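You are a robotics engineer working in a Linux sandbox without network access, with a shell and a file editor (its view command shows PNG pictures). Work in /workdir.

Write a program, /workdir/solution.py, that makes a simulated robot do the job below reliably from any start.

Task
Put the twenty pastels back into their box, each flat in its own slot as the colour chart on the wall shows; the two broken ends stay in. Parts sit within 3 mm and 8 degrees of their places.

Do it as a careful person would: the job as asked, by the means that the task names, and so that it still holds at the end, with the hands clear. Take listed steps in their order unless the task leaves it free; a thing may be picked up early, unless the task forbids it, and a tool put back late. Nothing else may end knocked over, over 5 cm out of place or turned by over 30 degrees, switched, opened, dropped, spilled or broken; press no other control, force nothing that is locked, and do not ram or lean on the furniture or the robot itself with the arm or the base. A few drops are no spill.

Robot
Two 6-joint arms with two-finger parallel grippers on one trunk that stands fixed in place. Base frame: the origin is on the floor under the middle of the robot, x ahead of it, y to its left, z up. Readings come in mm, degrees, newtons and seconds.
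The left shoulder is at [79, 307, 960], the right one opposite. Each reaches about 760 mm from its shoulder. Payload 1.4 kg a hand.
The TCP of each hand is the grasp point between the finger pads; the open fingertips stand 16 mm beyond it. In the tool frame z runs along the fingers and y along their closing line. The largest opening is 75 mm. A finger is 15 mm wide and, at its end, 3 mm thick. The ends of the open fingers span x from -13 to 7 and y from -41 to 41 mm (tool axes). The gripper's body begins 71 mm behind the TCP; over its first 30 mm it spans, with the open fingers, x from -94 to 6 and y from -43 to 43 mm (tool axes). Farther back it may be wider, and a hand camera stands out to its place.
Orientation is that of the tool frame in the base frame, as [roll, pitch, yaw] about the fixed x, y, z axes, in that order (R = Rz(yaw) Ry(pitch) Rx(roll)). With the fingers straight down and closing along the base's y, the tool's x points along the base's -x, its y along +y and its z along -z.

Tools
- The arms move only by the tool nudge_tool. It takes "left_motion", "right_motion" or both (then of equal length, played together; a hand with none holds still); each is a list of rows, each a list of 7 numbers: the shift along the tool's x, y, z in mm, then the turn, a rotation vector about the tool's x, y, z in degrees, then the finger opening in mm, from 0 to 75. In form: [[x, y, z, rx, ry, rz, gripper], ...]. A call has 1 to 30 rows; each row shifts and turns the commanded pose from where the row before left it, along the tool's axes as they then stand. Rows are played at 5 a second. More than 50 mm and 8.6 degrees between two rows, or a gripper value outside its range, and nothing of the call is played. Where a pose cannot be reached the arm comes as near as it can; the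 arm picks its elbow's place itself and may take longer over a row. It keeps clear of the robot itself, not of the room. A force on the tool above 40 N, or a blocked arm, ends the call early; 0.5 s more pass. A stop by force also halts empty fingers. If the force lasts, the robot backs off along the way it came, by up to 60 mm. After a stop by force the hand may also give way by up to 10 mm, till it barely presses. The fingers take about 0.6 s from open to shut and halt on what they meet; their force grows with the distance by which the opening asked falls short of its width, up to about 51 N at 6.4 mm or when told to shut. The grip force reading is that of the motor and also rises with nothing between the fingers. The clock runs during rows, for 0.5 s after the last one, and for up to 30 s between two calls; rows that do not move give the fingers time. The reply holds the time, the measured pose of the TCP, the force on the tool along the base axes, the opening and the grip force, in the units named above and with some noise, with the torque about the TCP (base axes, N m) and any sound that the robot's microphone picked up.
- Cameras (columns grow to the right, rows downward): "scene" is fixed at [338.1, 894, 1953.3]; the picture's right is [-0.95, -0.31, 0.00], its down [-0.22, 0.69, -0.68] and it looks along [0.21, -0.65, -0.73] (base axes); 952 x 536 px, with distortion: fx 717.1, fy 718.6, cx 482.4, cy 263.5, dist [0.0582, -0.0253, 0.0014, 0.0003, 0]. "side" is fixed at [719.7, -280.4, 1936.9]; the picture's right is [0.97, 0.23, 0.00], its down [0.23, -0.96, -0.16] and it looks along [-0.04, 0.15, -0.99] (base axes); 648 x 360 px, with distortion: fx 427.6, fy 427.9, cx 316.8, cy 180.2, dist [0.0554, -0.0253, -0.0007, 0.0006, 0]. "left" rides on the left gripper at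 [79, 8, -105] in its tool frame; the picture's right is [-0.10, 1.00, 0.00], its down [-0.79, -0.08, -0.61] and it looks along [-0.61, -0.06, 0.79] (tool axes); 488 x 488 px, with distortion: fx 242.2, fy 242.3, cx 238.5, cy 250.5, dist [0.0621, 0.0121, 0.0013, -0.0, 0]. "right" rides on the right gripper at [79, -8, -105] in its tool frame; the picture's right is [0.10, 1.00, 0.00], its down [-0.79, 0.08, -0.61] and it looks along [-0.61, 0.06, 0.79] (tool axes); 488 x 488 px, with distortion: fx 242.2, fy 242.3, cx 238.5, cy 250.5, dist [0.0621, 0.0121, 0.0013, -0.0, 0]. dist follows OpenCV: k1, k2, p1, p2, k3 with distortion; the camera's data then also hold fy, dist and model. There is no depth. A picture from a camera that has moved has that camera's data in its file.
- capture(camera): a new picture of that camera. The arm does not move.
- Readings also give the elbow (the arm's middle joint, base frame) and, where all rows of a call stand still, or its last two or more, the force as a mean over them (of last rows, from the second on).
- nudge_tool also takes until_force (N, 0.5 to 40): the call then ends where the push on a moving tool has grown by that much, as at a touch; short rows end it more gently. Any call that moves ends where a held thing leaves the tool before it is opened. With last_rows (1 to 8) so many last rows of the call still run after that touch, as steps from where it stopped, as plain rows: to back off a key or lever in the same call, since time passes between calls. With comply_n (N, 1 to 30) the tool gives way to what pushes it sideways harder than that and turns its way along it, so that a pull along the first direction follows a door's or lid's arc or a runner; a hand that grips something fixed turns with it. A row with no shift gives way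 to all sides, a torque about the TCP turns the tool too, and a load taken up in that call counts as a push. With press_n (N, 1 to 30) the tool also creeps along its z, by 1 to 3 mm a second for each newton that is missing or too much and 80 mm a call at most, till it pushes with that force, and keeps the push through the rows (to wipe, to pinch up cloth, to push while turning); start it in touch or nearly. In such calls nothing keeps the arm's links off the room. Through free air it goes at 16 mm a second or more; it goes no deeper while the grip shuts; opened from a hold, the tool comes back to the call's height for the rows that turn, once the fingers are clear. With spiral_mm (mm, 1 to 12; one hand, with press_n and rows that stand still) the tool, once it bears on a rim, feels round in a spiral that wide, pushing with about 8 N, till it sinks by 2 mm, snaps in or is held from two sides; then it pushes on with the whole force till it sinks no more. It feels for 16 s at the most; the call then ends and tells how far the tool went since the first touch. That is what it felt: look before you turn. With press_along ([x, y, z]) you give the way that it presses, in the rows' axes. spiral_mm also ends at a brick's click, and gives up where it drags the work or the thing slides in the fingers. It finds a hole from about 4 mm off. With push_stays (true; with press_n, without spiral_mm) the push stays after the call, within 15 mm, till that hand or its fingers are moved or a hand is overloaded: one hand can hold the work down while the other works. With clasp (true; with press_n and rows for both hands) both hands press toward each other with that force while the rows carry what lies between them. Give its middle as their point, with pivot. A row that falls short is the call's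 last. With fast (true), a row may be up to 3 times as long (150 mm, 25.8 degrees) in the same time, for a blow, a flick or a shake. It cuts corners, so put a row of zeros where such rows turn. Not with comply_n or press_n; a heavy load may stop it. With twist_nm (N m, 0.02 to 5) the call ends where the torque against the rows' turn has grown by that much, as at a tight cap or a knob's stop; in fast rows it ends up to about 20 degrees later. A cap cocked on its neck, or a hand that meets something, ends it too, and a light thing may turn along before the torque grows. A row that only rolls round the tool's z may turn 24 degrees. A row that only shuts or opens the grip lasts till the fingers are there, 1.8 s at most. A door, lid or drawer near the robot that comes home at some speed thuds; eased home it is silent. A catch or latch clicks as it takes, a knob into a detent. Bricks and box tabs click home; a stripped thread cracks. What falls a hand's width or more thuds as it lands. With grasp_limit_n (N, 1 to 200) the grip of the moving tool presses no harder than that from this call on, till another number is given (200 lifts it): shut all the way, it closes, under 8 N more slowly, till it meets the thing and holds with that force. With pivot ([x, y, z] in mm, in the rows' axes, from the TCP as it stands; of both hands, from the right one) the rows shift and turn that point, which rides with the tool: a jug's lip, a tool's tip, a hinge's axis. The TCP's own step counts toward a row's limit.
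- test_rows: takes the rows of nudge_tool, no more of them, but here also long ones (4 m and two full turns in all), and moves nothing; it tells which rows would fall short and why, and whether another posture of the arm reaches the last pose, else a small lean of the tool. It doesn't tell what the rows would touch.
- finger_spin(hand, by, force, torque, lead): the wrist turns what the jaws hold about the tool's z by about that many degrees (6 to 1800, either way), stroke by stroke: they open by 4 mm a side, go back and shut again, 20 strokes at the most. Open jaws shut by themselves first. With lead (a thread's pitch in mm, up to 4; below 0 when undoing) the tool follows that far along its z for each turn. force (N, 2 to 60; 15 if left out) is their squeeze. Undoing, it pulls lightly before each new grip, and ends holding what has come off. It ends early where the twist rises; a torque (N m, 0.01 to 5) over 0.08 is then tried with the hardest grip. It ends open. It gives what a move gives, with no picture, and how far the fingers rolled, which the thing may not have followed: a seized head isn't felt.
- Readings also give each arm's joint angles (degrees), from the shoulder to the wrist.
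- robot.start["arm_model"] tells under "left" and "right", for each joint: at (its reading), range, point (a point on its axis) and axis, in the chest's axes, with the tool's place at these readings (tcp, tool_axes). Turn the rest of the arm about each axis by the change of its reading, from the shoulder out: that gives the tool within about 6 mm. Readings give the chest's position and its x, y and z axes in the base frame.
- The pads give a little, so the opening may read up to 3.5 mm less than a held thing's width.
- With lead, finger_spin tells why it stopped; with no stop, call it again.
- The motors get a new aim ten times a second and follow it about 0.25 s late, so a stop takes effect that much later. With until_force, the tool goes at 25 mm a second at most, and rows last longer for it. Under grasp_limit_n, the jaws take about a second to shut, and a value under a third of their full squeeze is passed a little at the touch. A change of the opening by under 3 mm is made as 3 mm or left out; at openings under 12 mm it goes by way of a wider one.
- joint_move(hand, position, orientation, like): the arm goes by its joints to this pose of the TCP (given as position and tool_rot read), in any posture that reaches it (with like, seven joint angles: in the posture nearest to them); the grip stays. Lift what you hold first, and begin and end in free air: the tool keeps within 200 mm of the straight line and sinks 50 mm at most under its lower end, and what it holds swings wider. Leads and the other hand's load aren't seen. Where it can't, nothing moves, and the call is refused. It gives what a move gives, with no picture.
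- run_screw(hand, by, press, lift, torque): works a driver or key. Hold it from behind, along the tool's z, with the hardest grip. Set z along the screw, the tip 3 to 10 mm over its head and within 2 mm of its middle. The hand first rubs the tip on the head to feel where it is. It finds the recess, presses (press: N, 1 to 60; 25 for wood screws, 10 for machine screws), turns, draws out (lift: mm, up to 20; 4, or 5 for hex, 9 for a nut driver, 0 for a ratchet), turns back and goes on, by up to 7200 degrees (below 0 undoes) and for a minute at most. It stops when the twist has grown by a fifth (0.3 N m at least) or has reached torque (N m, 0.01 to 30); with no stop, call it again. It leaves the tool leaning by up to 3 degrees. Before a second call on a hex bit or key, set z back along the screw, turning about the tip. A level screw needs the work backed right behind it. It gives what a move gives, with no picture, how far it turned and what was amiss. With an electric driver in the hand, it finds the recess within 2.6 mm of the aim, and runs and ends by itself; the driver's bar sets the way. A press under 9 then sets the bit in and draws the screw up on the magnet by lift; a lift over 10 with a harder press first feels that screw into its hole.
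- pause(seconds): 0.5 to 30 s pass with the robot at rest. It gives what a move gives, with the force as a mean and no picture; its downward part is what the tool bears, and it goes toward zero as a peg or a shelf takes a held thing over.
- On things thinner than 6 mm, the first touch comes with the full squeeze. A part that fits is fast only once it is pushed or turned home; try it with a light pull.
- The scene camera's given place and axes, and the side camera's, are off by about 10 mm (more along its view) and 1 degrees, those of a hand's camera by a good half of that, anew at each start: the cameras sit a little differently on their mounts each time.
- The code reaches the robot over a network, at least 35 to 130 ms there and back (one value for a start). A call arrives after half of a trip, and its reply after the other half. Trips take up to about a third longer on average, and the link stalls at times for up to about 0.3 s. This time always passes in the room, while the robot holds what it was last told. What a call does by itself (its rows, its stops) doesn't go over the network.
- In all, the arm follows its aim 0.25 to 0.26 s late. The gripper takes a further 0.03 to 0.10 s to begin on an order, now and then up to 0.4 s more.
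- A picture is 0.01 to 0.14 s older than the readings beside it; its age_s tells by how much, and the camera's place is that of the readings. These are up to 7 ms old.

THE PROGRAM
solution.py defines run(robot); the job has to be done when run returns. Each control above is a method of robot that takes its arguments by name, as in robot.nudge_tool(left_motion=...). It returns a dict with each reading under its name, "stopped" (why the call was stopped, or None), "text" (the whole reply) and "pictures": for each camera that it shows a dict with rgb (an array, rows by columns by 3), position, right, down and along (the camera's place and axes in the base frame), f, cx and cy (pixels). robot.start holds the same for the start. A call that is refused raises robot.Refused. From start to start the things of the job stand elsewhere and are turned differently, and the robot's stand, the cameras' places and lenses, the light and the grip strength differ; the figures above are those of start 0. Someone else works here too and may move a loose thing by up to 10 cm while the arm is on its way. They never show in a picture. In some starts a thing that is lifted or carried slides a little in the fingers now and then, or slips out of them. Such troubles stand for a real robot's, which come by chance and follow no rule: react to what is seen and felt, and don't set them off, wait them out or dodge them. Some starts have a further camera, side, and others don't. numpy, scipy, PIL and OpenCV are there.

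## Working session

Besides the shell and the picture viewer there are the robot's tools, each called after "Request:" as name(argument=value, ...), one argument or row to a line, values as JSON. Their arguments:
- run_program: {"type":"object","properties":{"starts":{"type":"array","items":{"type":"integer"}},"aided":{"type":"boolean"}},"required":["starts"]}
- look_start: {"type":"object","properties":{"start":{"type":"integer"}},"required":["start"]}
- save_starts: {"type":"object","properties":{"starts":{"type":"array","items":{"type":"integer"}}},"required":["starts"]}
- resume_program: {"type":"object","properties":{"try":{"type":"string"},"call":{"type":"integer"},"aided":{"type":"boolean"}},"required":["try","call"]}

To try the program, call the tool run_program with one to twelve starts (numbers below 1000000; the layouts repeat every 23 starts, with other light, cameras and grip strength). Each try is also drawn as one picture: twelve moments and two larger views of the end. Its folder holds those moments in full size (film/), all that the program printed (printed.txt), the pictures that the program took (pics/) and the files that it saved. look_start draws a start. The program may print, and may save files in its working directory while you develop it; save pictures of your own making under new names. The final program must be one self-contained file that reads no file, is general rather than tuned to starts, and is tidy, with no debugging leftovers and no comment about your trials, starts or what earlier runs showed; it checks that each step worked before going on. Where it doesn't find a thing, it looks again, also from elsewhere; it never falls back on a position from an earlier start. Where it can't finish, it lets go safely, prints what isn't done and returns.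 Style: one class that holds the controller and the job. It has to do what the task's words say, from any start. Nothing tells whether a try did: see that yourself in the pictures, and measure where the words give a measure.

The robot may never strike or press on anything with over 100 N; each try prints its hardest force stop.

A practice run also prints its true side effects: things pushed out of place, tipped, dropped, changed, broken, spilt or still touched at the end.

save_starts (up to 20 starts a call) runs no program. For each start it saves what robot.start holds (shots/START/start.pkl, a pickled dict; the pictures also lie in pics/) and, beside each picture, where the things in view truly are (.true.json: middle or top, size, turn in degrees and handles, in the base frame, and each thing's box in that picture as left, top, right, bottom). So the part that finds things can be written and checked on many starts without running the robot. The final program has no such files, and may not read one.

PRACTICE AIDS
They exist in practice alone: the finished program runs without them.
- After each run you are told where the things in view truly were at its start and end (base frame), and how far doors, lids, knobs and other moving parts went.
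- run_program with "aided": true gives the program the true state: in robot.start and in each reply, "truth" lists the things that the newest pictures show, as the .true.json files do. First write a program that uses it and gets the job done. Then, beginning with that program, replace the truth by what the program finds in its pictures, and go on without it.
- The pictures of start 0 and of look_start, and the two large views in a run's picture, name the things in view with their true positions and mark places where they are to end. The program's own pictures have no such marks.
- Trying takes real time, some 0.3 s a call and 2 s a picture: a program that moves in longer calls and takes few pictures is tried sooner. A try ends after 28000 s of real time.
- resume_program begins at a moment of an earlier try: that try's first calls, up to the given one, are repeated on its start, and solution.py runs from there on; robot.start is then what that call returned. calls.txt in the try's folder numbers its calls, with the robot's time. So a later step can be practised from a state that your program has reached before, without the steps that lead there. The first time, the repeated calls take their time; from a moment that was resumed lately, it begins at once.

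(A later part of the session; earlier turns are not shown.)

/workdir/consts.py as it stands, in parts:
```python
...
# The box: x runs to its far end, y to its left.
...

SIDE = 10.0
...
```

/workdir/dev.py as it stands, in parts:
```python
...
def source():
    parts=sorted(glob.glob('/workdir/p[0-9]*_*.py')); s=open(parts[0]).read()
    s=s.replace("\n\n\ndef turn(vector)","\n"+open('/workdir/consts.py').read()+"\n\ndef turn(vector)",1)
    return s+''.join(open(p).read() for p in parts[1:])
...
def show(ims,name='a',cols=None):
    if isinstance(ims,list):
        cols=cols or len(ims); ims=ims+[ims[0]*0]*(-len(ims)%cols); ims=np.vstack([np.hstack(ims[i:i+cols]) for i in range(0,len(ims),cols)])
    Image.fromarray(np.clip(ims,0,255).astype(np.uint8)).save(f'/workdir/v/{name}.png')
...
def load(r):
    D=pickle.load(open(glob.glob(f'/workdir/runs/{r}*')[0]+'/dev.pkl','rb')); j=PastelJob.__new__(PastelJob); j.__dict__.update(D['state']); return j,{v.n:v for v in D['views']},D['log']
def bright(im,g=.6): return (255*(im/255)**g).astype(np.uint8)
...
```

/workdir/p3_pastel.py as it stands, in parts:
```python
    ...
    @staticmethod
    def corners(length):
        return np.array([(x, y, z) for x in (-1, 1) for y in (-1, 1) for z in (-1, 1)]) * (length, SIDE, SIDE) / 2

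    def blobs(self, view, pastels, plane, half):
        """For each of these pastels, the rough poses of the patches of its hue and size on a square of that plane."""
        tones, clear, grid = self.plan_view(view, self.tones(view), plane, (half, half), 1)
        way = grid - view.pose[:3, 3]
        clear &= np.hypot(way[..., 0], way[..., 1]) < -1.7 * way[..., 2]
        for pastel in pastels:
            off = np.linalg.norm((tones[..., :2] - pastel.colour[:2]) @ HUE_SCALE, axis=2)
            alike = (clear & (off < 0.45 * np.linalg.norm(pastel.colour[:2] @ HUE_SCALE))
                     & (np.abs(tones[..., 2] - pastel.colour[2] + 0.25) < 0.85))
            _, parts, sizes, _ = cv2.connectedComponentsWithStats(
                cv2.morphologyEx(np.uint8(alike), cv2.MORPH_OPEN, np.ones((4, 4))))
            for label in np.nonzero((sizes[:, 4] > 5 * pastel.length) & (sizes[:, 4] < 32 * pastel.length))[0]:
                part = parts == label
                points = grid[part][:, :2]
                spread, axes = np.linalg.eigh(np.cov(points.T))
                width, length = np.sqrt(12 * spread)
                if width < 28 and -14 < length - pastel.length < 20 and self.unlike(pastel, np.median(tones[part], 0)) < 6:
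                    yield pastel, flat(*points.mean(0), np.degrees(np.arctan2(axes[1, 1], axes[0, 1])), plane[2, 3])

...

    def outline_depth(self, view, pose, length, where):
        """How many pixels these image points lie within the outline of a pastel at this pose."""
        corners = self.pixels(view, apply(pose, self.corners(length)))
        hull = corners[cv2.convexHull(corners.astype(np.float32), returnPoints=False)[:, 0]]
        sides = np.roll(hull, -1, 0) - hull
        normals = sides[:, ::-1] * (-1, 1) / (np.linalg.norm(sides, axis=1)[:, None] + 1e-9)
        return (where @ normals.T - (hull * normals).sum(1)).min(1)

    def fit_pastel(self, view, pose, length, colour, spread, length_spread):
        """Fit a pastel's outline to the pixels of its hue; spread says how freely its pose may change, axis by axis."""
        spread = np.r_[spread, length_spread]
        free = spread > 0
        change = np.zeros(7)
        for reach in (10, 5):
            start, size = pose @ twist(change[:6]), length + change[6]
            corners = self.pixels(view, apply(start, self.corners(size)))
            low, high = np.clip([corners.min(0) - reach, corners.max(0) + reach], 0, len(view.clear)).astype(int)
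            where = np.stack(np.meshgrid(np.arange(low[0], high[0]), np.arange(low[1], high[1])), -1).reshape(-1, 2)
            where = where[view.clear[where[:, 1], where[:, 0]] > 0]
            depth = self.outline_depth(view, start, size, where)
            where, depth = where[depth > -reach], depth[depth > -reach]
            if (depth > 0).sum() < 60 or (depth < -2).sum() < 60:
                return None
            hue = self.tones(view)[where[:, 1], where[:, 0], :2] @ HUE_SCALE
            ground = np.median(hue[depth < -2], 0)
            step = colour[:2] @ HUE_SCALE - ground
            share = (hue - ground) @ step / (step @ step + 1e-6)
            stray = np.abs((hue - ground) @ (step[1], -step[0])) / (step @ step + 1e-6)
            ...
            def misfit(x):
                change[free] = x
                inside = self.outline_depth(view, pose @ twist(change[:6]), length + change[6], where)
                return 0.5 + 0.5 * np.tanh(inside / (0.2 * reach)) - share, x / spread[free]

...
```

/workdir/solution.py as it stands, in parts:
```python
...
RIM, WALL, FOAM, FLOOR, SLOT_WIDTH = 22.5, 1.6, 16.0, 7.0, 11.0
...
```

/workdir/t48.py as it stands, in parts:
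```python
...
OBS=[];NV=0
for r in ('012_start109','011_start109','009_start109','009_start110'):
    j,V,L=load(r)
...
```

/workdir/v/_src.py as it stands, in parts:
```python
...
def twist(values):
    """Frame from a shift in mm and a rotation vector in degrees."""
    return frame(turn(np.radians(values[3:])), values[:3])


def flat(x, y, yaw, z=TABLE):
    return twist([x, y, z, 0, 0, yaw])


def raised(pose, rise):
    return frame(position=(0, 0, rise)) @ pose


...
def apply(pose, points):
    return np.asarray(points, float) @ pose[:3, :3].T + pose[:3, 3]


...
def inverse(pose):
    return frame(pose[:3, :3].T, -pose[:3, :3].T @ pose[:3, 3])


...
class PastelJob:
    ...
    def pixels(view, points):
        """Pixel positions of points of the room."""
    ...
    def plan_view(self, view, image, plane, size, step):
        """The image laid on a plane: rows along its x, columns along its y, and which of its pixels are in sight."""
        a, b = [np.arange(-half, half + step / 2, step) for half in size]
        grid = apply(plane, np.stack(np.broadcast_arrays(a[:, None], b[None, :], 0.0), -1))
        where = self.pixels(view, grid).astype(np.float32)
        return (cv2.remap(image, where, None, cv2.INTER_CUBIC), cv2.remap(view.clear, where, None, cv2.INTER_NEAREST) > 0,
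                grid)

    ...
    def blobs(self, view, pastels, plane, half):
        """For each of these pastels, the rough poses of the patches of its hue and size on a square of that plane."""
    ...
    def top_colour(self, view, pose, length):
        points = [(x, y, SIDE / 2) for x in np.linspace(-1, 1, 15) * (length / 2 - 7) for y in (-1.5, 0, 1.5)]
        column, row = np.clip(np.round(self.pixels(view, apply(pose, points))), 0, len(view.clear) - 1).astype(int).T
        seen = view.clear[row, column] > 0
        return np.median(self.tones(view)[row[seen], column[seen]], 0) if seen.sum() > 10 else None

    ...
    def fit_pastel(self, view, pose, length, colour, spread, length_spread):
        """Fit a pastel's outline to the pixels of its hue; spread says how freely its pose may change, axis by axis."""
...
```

```bash
cd /workdir && python3 - <<'E'
import re
new=[(88.2,30.5,55.3),(68.6,29.9,54.8),(49.3,29.9,53.5),(30.5,28.9,56.3),(10.8,29.0,55.0),(-8.9,28.6,54.6),(-28.8,28.6,55.2),(-48.3,29.1,54.5),(-67.6,28.3,54.9),(-87.0,27.7,54.8),(87.5,-21.8,35.4),(68.2,-23.6,37.8),(48.9,-32.2,54.5),(29.4,-33.2,53.7),(9.4,-33.1,53.8),(-10.4,-33.0,54.5),(-29.9,-33.6,52.5),(-49.0,-33.9,52.2),(-69.1,-33.8,51.8),(-88.9,-33.6,52.1)]
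s=open('consts.py').read(); it=iter(new)
s=re.sub(r"(\('[a-z ]+', \([^)]*\), \d+), [^)]*\)",lambda m:m.group(1)+', %.1f, %.1f, %.1f)'%next(it),s)
s=s.replace("[101.7, 63.6]","[101.9, 63.8]").replace("RIM, WALL, FOAM, FLOOR, SLOT_WIDTH = 22.5, 1.6, 16.0, 7.0, 10.9","RIM, FOAM, FLOOR, SLOT_WIDTH = 22.0, 15.7, 6.0, 10.8")
open('consts.py','w').write(s)
E
sed -n 24,62p consts.py; python3 - <<'E'
import json,glob
S={}
for f in glob.glob('/workdir/shots/*/pics/*.true.json'):
    d=json.load(open(f))
    for t in (d if isinstance(d,list) else d.get('things',d)):
        S.setdefault(t['name'],set()).add(tuple(t.get('size',[])))
for k,v in S.items(): print(k,sorted(v)[:4],len(v))
E
cat > t50.py <<'E'
from dev import *
ims=[]
for r in ('009_start109','009_start110','011_start109'):
    j,V,L=load(r); p=j.pastels[9]
    for n,v in V.items():
        T=[t for t in v.truth or [] if t['name']=='black pastel']
        if not T or T[0]['centre'][2]>766: continue
        P=flat(*T[0]['centre'][:2],T[0]['yaw'],765)
        if np.linalg.norm(v.pose[:3,3]-P[:3,3])>230: continue
        v.tones=None
        for pp,pose in j.blobs(v,[p],flat(*P[:2,3],0,765),50):
            s=j.fit_pastel(v,pose,p.length,j.top_colour(v,pose,p.length),(5,5,0,0,0,8),3)
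            if not s: continue
            Q=s.pose@flat(0,0,180*(s.pose[:2,0]@P[:2,0]<0),0)
            im,_,_=j.plan_view(v,v.rgb,raised(Q,5),(35,20),.2); im=bright(im).copy(); cv2.putText(im,f'{n} {s.length:.1f}',(3,15),0,.5,(255,255,0),1)
            for x in(-23,23): cv2.line(im,(0,int((x+35)*5)),(30,int((x+35)*5)),(0,255,0))
            ims.append(im); break
show(ims[:16],cols=8)
E
python3 t50.py
```

```text
          (32, 400, 124, 100, -10, 0), (24, 450, 124, 50, 0, 0), (22, 568, 106, 0, 30, 0),
          (32, 450, 124, -100, -10, 0), (28, 460, 44, -70, 0, 12), (0, 400, 124, -100, -10, 0),
          (8, 400, 124, -50, -10, 0), (-8, 400, 124, -50, -10, 0), (14, 440, 44, 10, 0, 0)]
REST = (-30, 300, 175, 0, 0, 0)

# The box: x runs to its far end, y to its left.
BOX = np.array([101.9, 63.8])   # half of its length and of its width
RIM, FOAM, FLOOR, SLOT_WIDTH = 22.0, 15.7, 6.0, 10.8

SIDE = 10.0
HUE_SCALE = np.diag([1 / 0.11, 1 / 0.2])
# The chart, column by column from the back: name, tones against the wood, length, and the slot's x, y and length.
CHART = [
    ('yellow', (-0.39, 0.32, 0.32), 54, 88.2, 30.5, 55.3),
    ('light green', (-1.48, -0.20, 0.05), 52, 68.6, 29.9, 54.8),
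    ('teal', (-2.70, -0.60, -0.33), 50, 49.3, 29.9, 53.5),
    ('dark green', (-1.65, -0.61, -0.53), 53, 30.5, 28.9, 56.3),
    ('sky blue', (-2.29, -1.03, -0.25), 52, 10.8, 29.0, 55.0),
    ('royal blue', (-1.46, -1.43, -0.38), 51, -8.9, 28.6, 54.6),
    ('navy blue', (-0.84, -1.04, -0.52), 51, -28.8, 28.6, 55.2),
    ('umber', (-0.37, -0.54, -0.41), 51, -48.3, 29.1, 54.5),
    ('dark grey', (-0.52, -0.69, -0.59), 51, -67.6, 28.3, 54.9),
    ('black', (-0.51, -0.69, -0.74), 41, -87.0, 27.7, 54.8),
    ('white', (-0.49, -0.60, 0.70), 34, 87.5, -21.8, 35.4),
    ('ochre', (-0.28, -0.14, 0.40), 34, 68.2, -23.6, 37.8),
    ('peach', (-0.29, -0.41, 0.60), 53, 48.9, -32.2, 54.5),
    ('light orange', (-0.06, 0.65, 0.13), 52, 29.4, -33.2, 53.7),
    ('dark orange', (0.24, 0.13, 0.09), 52, 9.4, -33.1, 53.8),
    ('red', (0.74, -0.53, -0.02), 52, -10.4, -33.0, 54.5),
    ('magenta', (0.49, -1.32, 0.19), 51, -29.9, -33.6, 52.5),
    ('violet', (-0.21, -1.45, -0.01), 51, -49.0, -33.9, 52.2),
    ('sienna', (0.12, -0.29, -0.11), 49, -69.1, -33.8, 51.8),
    ('dark brown', (-0.08, -0.50, -0.34), 49, -88.9, -33.6, 52.1),
]

BITE = 4.5                      # how far a held pastel stands out below the fingertips
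GRIP = 20.0
ROLL, PITCH = 12.0, 4.0         # a pastel goes into its slot with one corner ahead
LEANS = (0, 8, -8, 15, -15, 22, 28)
black pastel [(46.0, 10.0, 10.0)] 1
dark grey pastel [(53.0, 10.0, 10.0)] 1
umber pastel [(53.0, 10.0, 10.0)] 1
navy blue pastel [(54.0, 10.0, 10.0)] 1
royal blue pastel [(53.0, 10.0, 10.0)] 1
sky blue pastel [(54.0, 10.0, 10.0)] 1
dark green pastel [(55.0, 10.0, 10.0)] 1
teal pastel [(52.0, 10.0, 10.0)] 1
light green pastel [(53.0, 10.0, 10.0)] 1
yellow pastel [(54.0, 10.0, 10.0)] 1
dark brown pastel [(51.0, 10.0, 10.0)] 1
sienna pastel [(51.0, 10.0, 10.0)] 1
violet pastel [(51.0, 10.0, 10.0)] 1
magenta pastel [(51.0, 10.0, 10.0)] 1
red pastel [(53.0, 10.0, 10.0)] 1
dark orange pastel [(52.0, 10.0, 10.0)] 1
```

View /workdir/v/a.png

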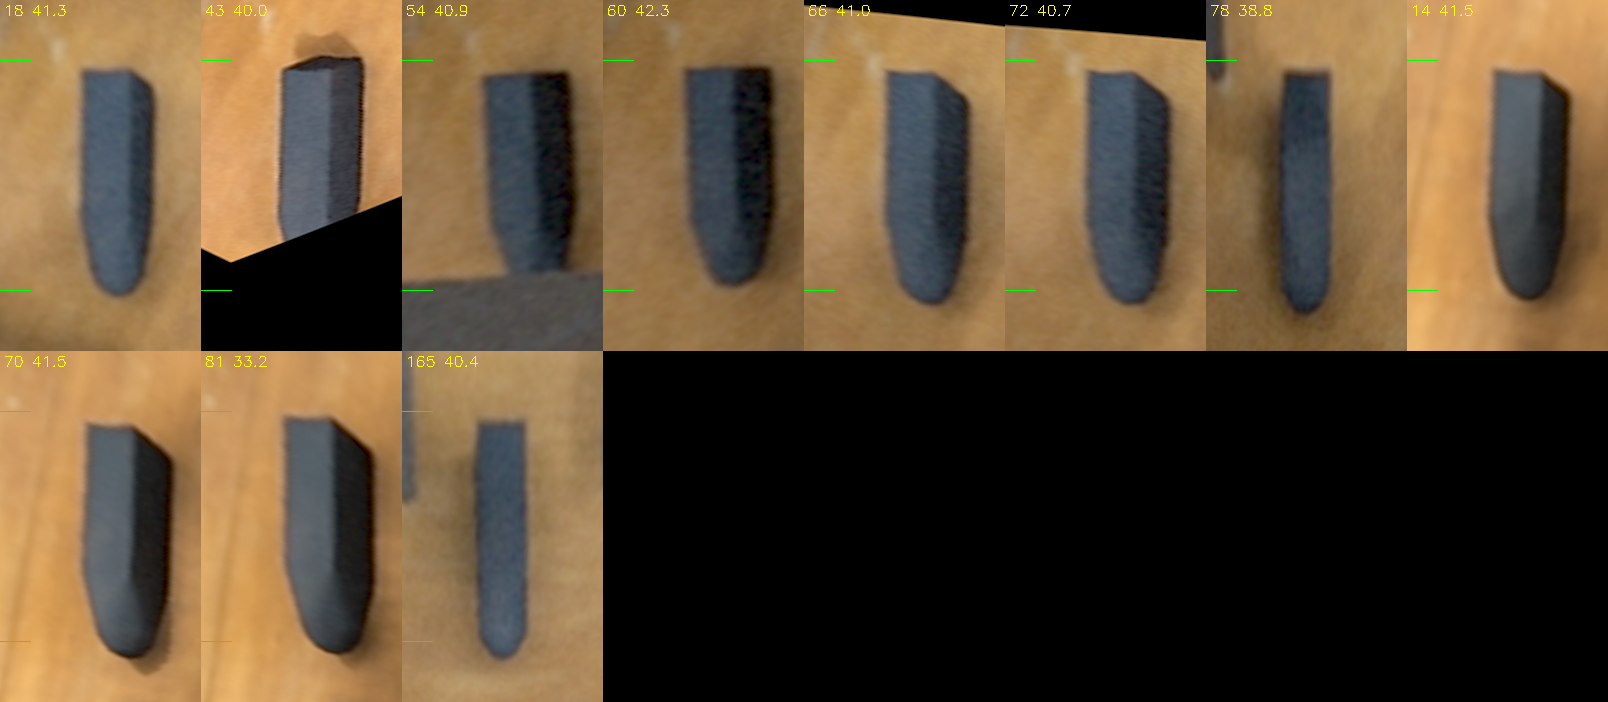

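```bash
cd /workdir && mkdir -p old && cp p*.py consts.py old/ && python3 - <<'E'
s=open('p3_pastel.py').read()
s=s.replace('''    def corners(length):
        return np.array([(x, y, z) for x in (-1, 1) for y in (-1, 1) for z in (-1, 1)]) * (length, SIDE, SIDE) / 2
''','''    def corners(length, worn=False):
        """The corners of a pastel; a worn one tapers toward its +x."""
        rings = [(length, 1)] + ([(15, 1), (4, 0.55), (0, 0.2)] if worn else [(0, 1)])
        return np.array([(length - 2 * x, y * size, z * size) for x, size in rings for y in (-SIDE, SIDE) for z in (-SIDE, SIDE)]) / 2
''')
s=s.replace('''    def outline_depth(self, view, pose, length, where):
        """How many pixels these image points lie within the outline of a pastel at this pose."""
        corners = self.pixels(view, apply(pose, self.corners(length)))
''','''    def outline_depth(self, view, pose, shape, where):
        """How many pixels these image points lie within the outline of a shape at this pose."""
        corners = self.pixels(view, apply(pose, shape))
''')
s=s.replace("colour, spread, length_spread):","colour, spread, length_spread, worn=False):")
s=s.replace('''            start, size = pose @ twist(change[:6]), length + change[6]
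            corners = self.pixels(view, apply(start, self.corners(size)))''','''            start, shape = pose @ twist(change[:6]), self.corners(length + change[6], worn)
            corners = self.pixels(view, apply(start, shape))''')
s=s.replace("self.outline_depth(view, start, size, where)","self.outline_depth(view, start, shape, where)")
s=s.replace("pose @ twist(change[:6]), length + change[6], where)","pose @ twist(change[:6]), self.corners(length + change[6], worn), where)")
open('p3_pastel.py','w').write(s)
E
cat > t50.py <<'E'
from dev import *
for r in ('009_start109','009_start110','011_start109'):
    j,V,L=load(r); p=j.pastels[9]
    for n,v in V.items():
        T=[t for t in v.truth or [] if t['name']=='black pastel']
        if not T or T[0]['centre'][2]>766: continue
        P=flat(*T[0]['centre'][:2],T[0]['yaw'],765)
        if np.linalg.norm(v.pose[:3,3]-P[:3,3])>230: continue
        v.tones=None
        for pp,pose in j.blobs(v,[p],flat(*P[:2,3],0,765),50):
            c=j.top_colour(v,pose,p.length); s=j.fit_pastel(v,pose,p.length,c,(5,5,0,0,0,8),3)
            if not s: continue
            Q=s.pose@flat(0,0,180*(s.pose[:2,0]@P[:2,0]<0),0)
            R=[j.fit_pastel(v,Q@flat(0,0,t,0)@flat(2,0,0,0),45,c,(5,5,0,0,0,8),.3,True) for t in(0,180)]
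            print(n,'%.3f %.1f'%(s.misfit,s.length),[('%.3f %.1f'%(w.misfit,w.length),apply(inverse(Q),w.pose[:3,3])[:2]) for w in R]); break
E
python3 t50.py
```

```text
18 0.118 41.3 [('0.061 44.8', array([  1.46,   0.08])), ('0.130 45.0', array([ -1.85,   0.10]))]
43 0.057 40.0 [('0.051 44.7', array([  2.31,  -0.16])), ('0.089 45.0', array([ -0.96,  -0.07]))]
54 0.711 40.9 [('0.735 45.0', array([  2.14,  -0.19])), ('0.813 45.0', array([  1.93,   0.15]))]
60 0.581 42.3 [('0.578 45.2', array([  1.60,   0.01])), ('0.626 45.0', array([ -0.86,   0.09]))]
66 0.102 41.0 [('0.054 44.8', array([  1.78,  -0.01])), ('0.125 45.0', array([ -2.15,   0.06]))]
72 0.110 40.7 [('0.062 44.7', array([  1.84,  -0.00])), ('0.133 45.0', array([ -2.05,   0.10]))]
78 0.038 38.8 [('0.049 44.8', array([  2.65,   0.16])), ('0.042 45.0', array([ -3.07,  -0.05]))]
14 0.104 41.5 [('0.048 44.9', array([  1.51,   0.16])), ('0.116 45.1', array([ -2.00,   0.17]))]
70 0.521 41.5 [('0.522 45.1', array([  2.08,   0.08])), ('0.561 45.2', array([ -2.56,   0.07]))]
81 0.684 33.2 [('0.680 45.2', array([  0.86,   0.14])), ('0.702 45.0', array([ -4.12,  -0.05]))]
165 0.044 40.4 [('0.041 45.0', array([  2.24,   0.20])), ('0.061 45.1', array([ -2.60,  -0.04]))]
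```

```bash
cd /workdir && python3 - <<'E'
s=open('p3_pastel.py').read()
a=s.index("        rings = [(length, 1)]"); b=s.index("    def blobs")
s=s[:a]+'''        squares = [(x, y, z) for x in (-length / 2, length / 2 - 16 * worn) for y in (-5, 5) for z in (-5, 5)]
        rings = [(length / 2 - x, radius * np.cos(angle), radius * np.sin(angle))
                 for x, radius in ((8, 4.9), (3, 3.7), (0, 1.3)) for angle in np.arange(8) * np.pi / 4]
        return np.array(squares + rings * worn)

'''+s[b:]
open('p3_pastel.py','w').write(s)
E
python3 t50.py
```

```text
18 0.118 41.3 [('0.058 44.7', array([  1.41,   0.07])), ('0.128 45.0', array([ -1.59,   0.11]))]
43 0.057 40.0 [('0.048 44.7', array([  2.29,  -0.22])), ('0.090 45.0', array([ -0.54,  -0.07]))]
54 0.711 40.9 [('0.740 44.9', array([  2.13,  -0.31])), ('0.818 45.0', array([  1.79,   0.14]))]
60 0.581 42.3 [('0.580 45.2', array([  1.71,   0.06])), ('0.623 45.0', array([ -0.64,   0.13]))]
66 0.102 41.0 [('0.051 44.7', array([  1.74,  -0.03])), ('0.123 45.0', array([ -1.88,   0.06]))]
72 0.110 40.7 [('0.059 44.7', array([  1.80,  -0.02])), ('0.131 45.0', array([ -1.80,   0.09]))]
78 0.038 38.8 [('0.029 44.7', array([  2.02,   0.08])), ('0.039 44.9', array([ -2.82,   0.03]))]
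14 0.104 41.5 [('0.046 44.9', array([  1.46,   0.16])), ('0.115 45.0', array([ -1.88,   0.15]))]
70 0.521 41.5 [('0.518 45.1', array([  2.02,   0.04])), ('0.561 45.1', array([ -2.43,   0.03]))]
81 0.684 33.2 [('0.676 45.3', array([  0.93,   0.14])), ('0.703 44.9', array([ -4.13,  -0.08]))]
165 0.044 40.4 [('0.023 44.8', array([  1.71,   0.11])), ('0.049 45.0', array([ -2.35,   0.02]))]
```

```bash
cd /workdir && cat x2.py
```

```text
def experiment(j):
    W=j.survey(); j.identify(W,j.pastels); b0=j.spot_box(W); b=j.fit_box(W,b0); j.home=j.box=b0 if b is None else b
    j.map_table(W); j.plan_work(); j.say('missing',[p.name for p in j.pastels if p.pose is None],j.home[:2,3],j.work[:2,3]); j.mark()
    for p in j.pastels:
        if min(j.box_distance(b,apply(p.pose,j.corners(p.length))).min() for b in j.lane())<14: j.ferry(p)
    j.mark(); j.pull_box(); j.say('box',apply(inverse(j.work),j.box[:3,3]),yaw_of(j.box)-yaw_of(j.work)); j.mark()
    for arm in j.arms:
        j.use(arm)
        for u,v,yaw,lean in [(-60,0,0,0),(0,0,0,0),(60,0,0,10),(-55,-20,90,0),(0,-20,90,0),(55,-20,90,5),(-50,20,90,-10),(40,20,90,-5),(0,0,135,0),(-60,0,135,0)]:
            G=j.box@tool_pose((u,-arm.side*v,42),-arm.side*yaw,lean)
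            if j.ease(arm,G)>0: j.travel(arm,G,75); j.look(arm)
        j.rise(arm,100)
    j.mark()
```

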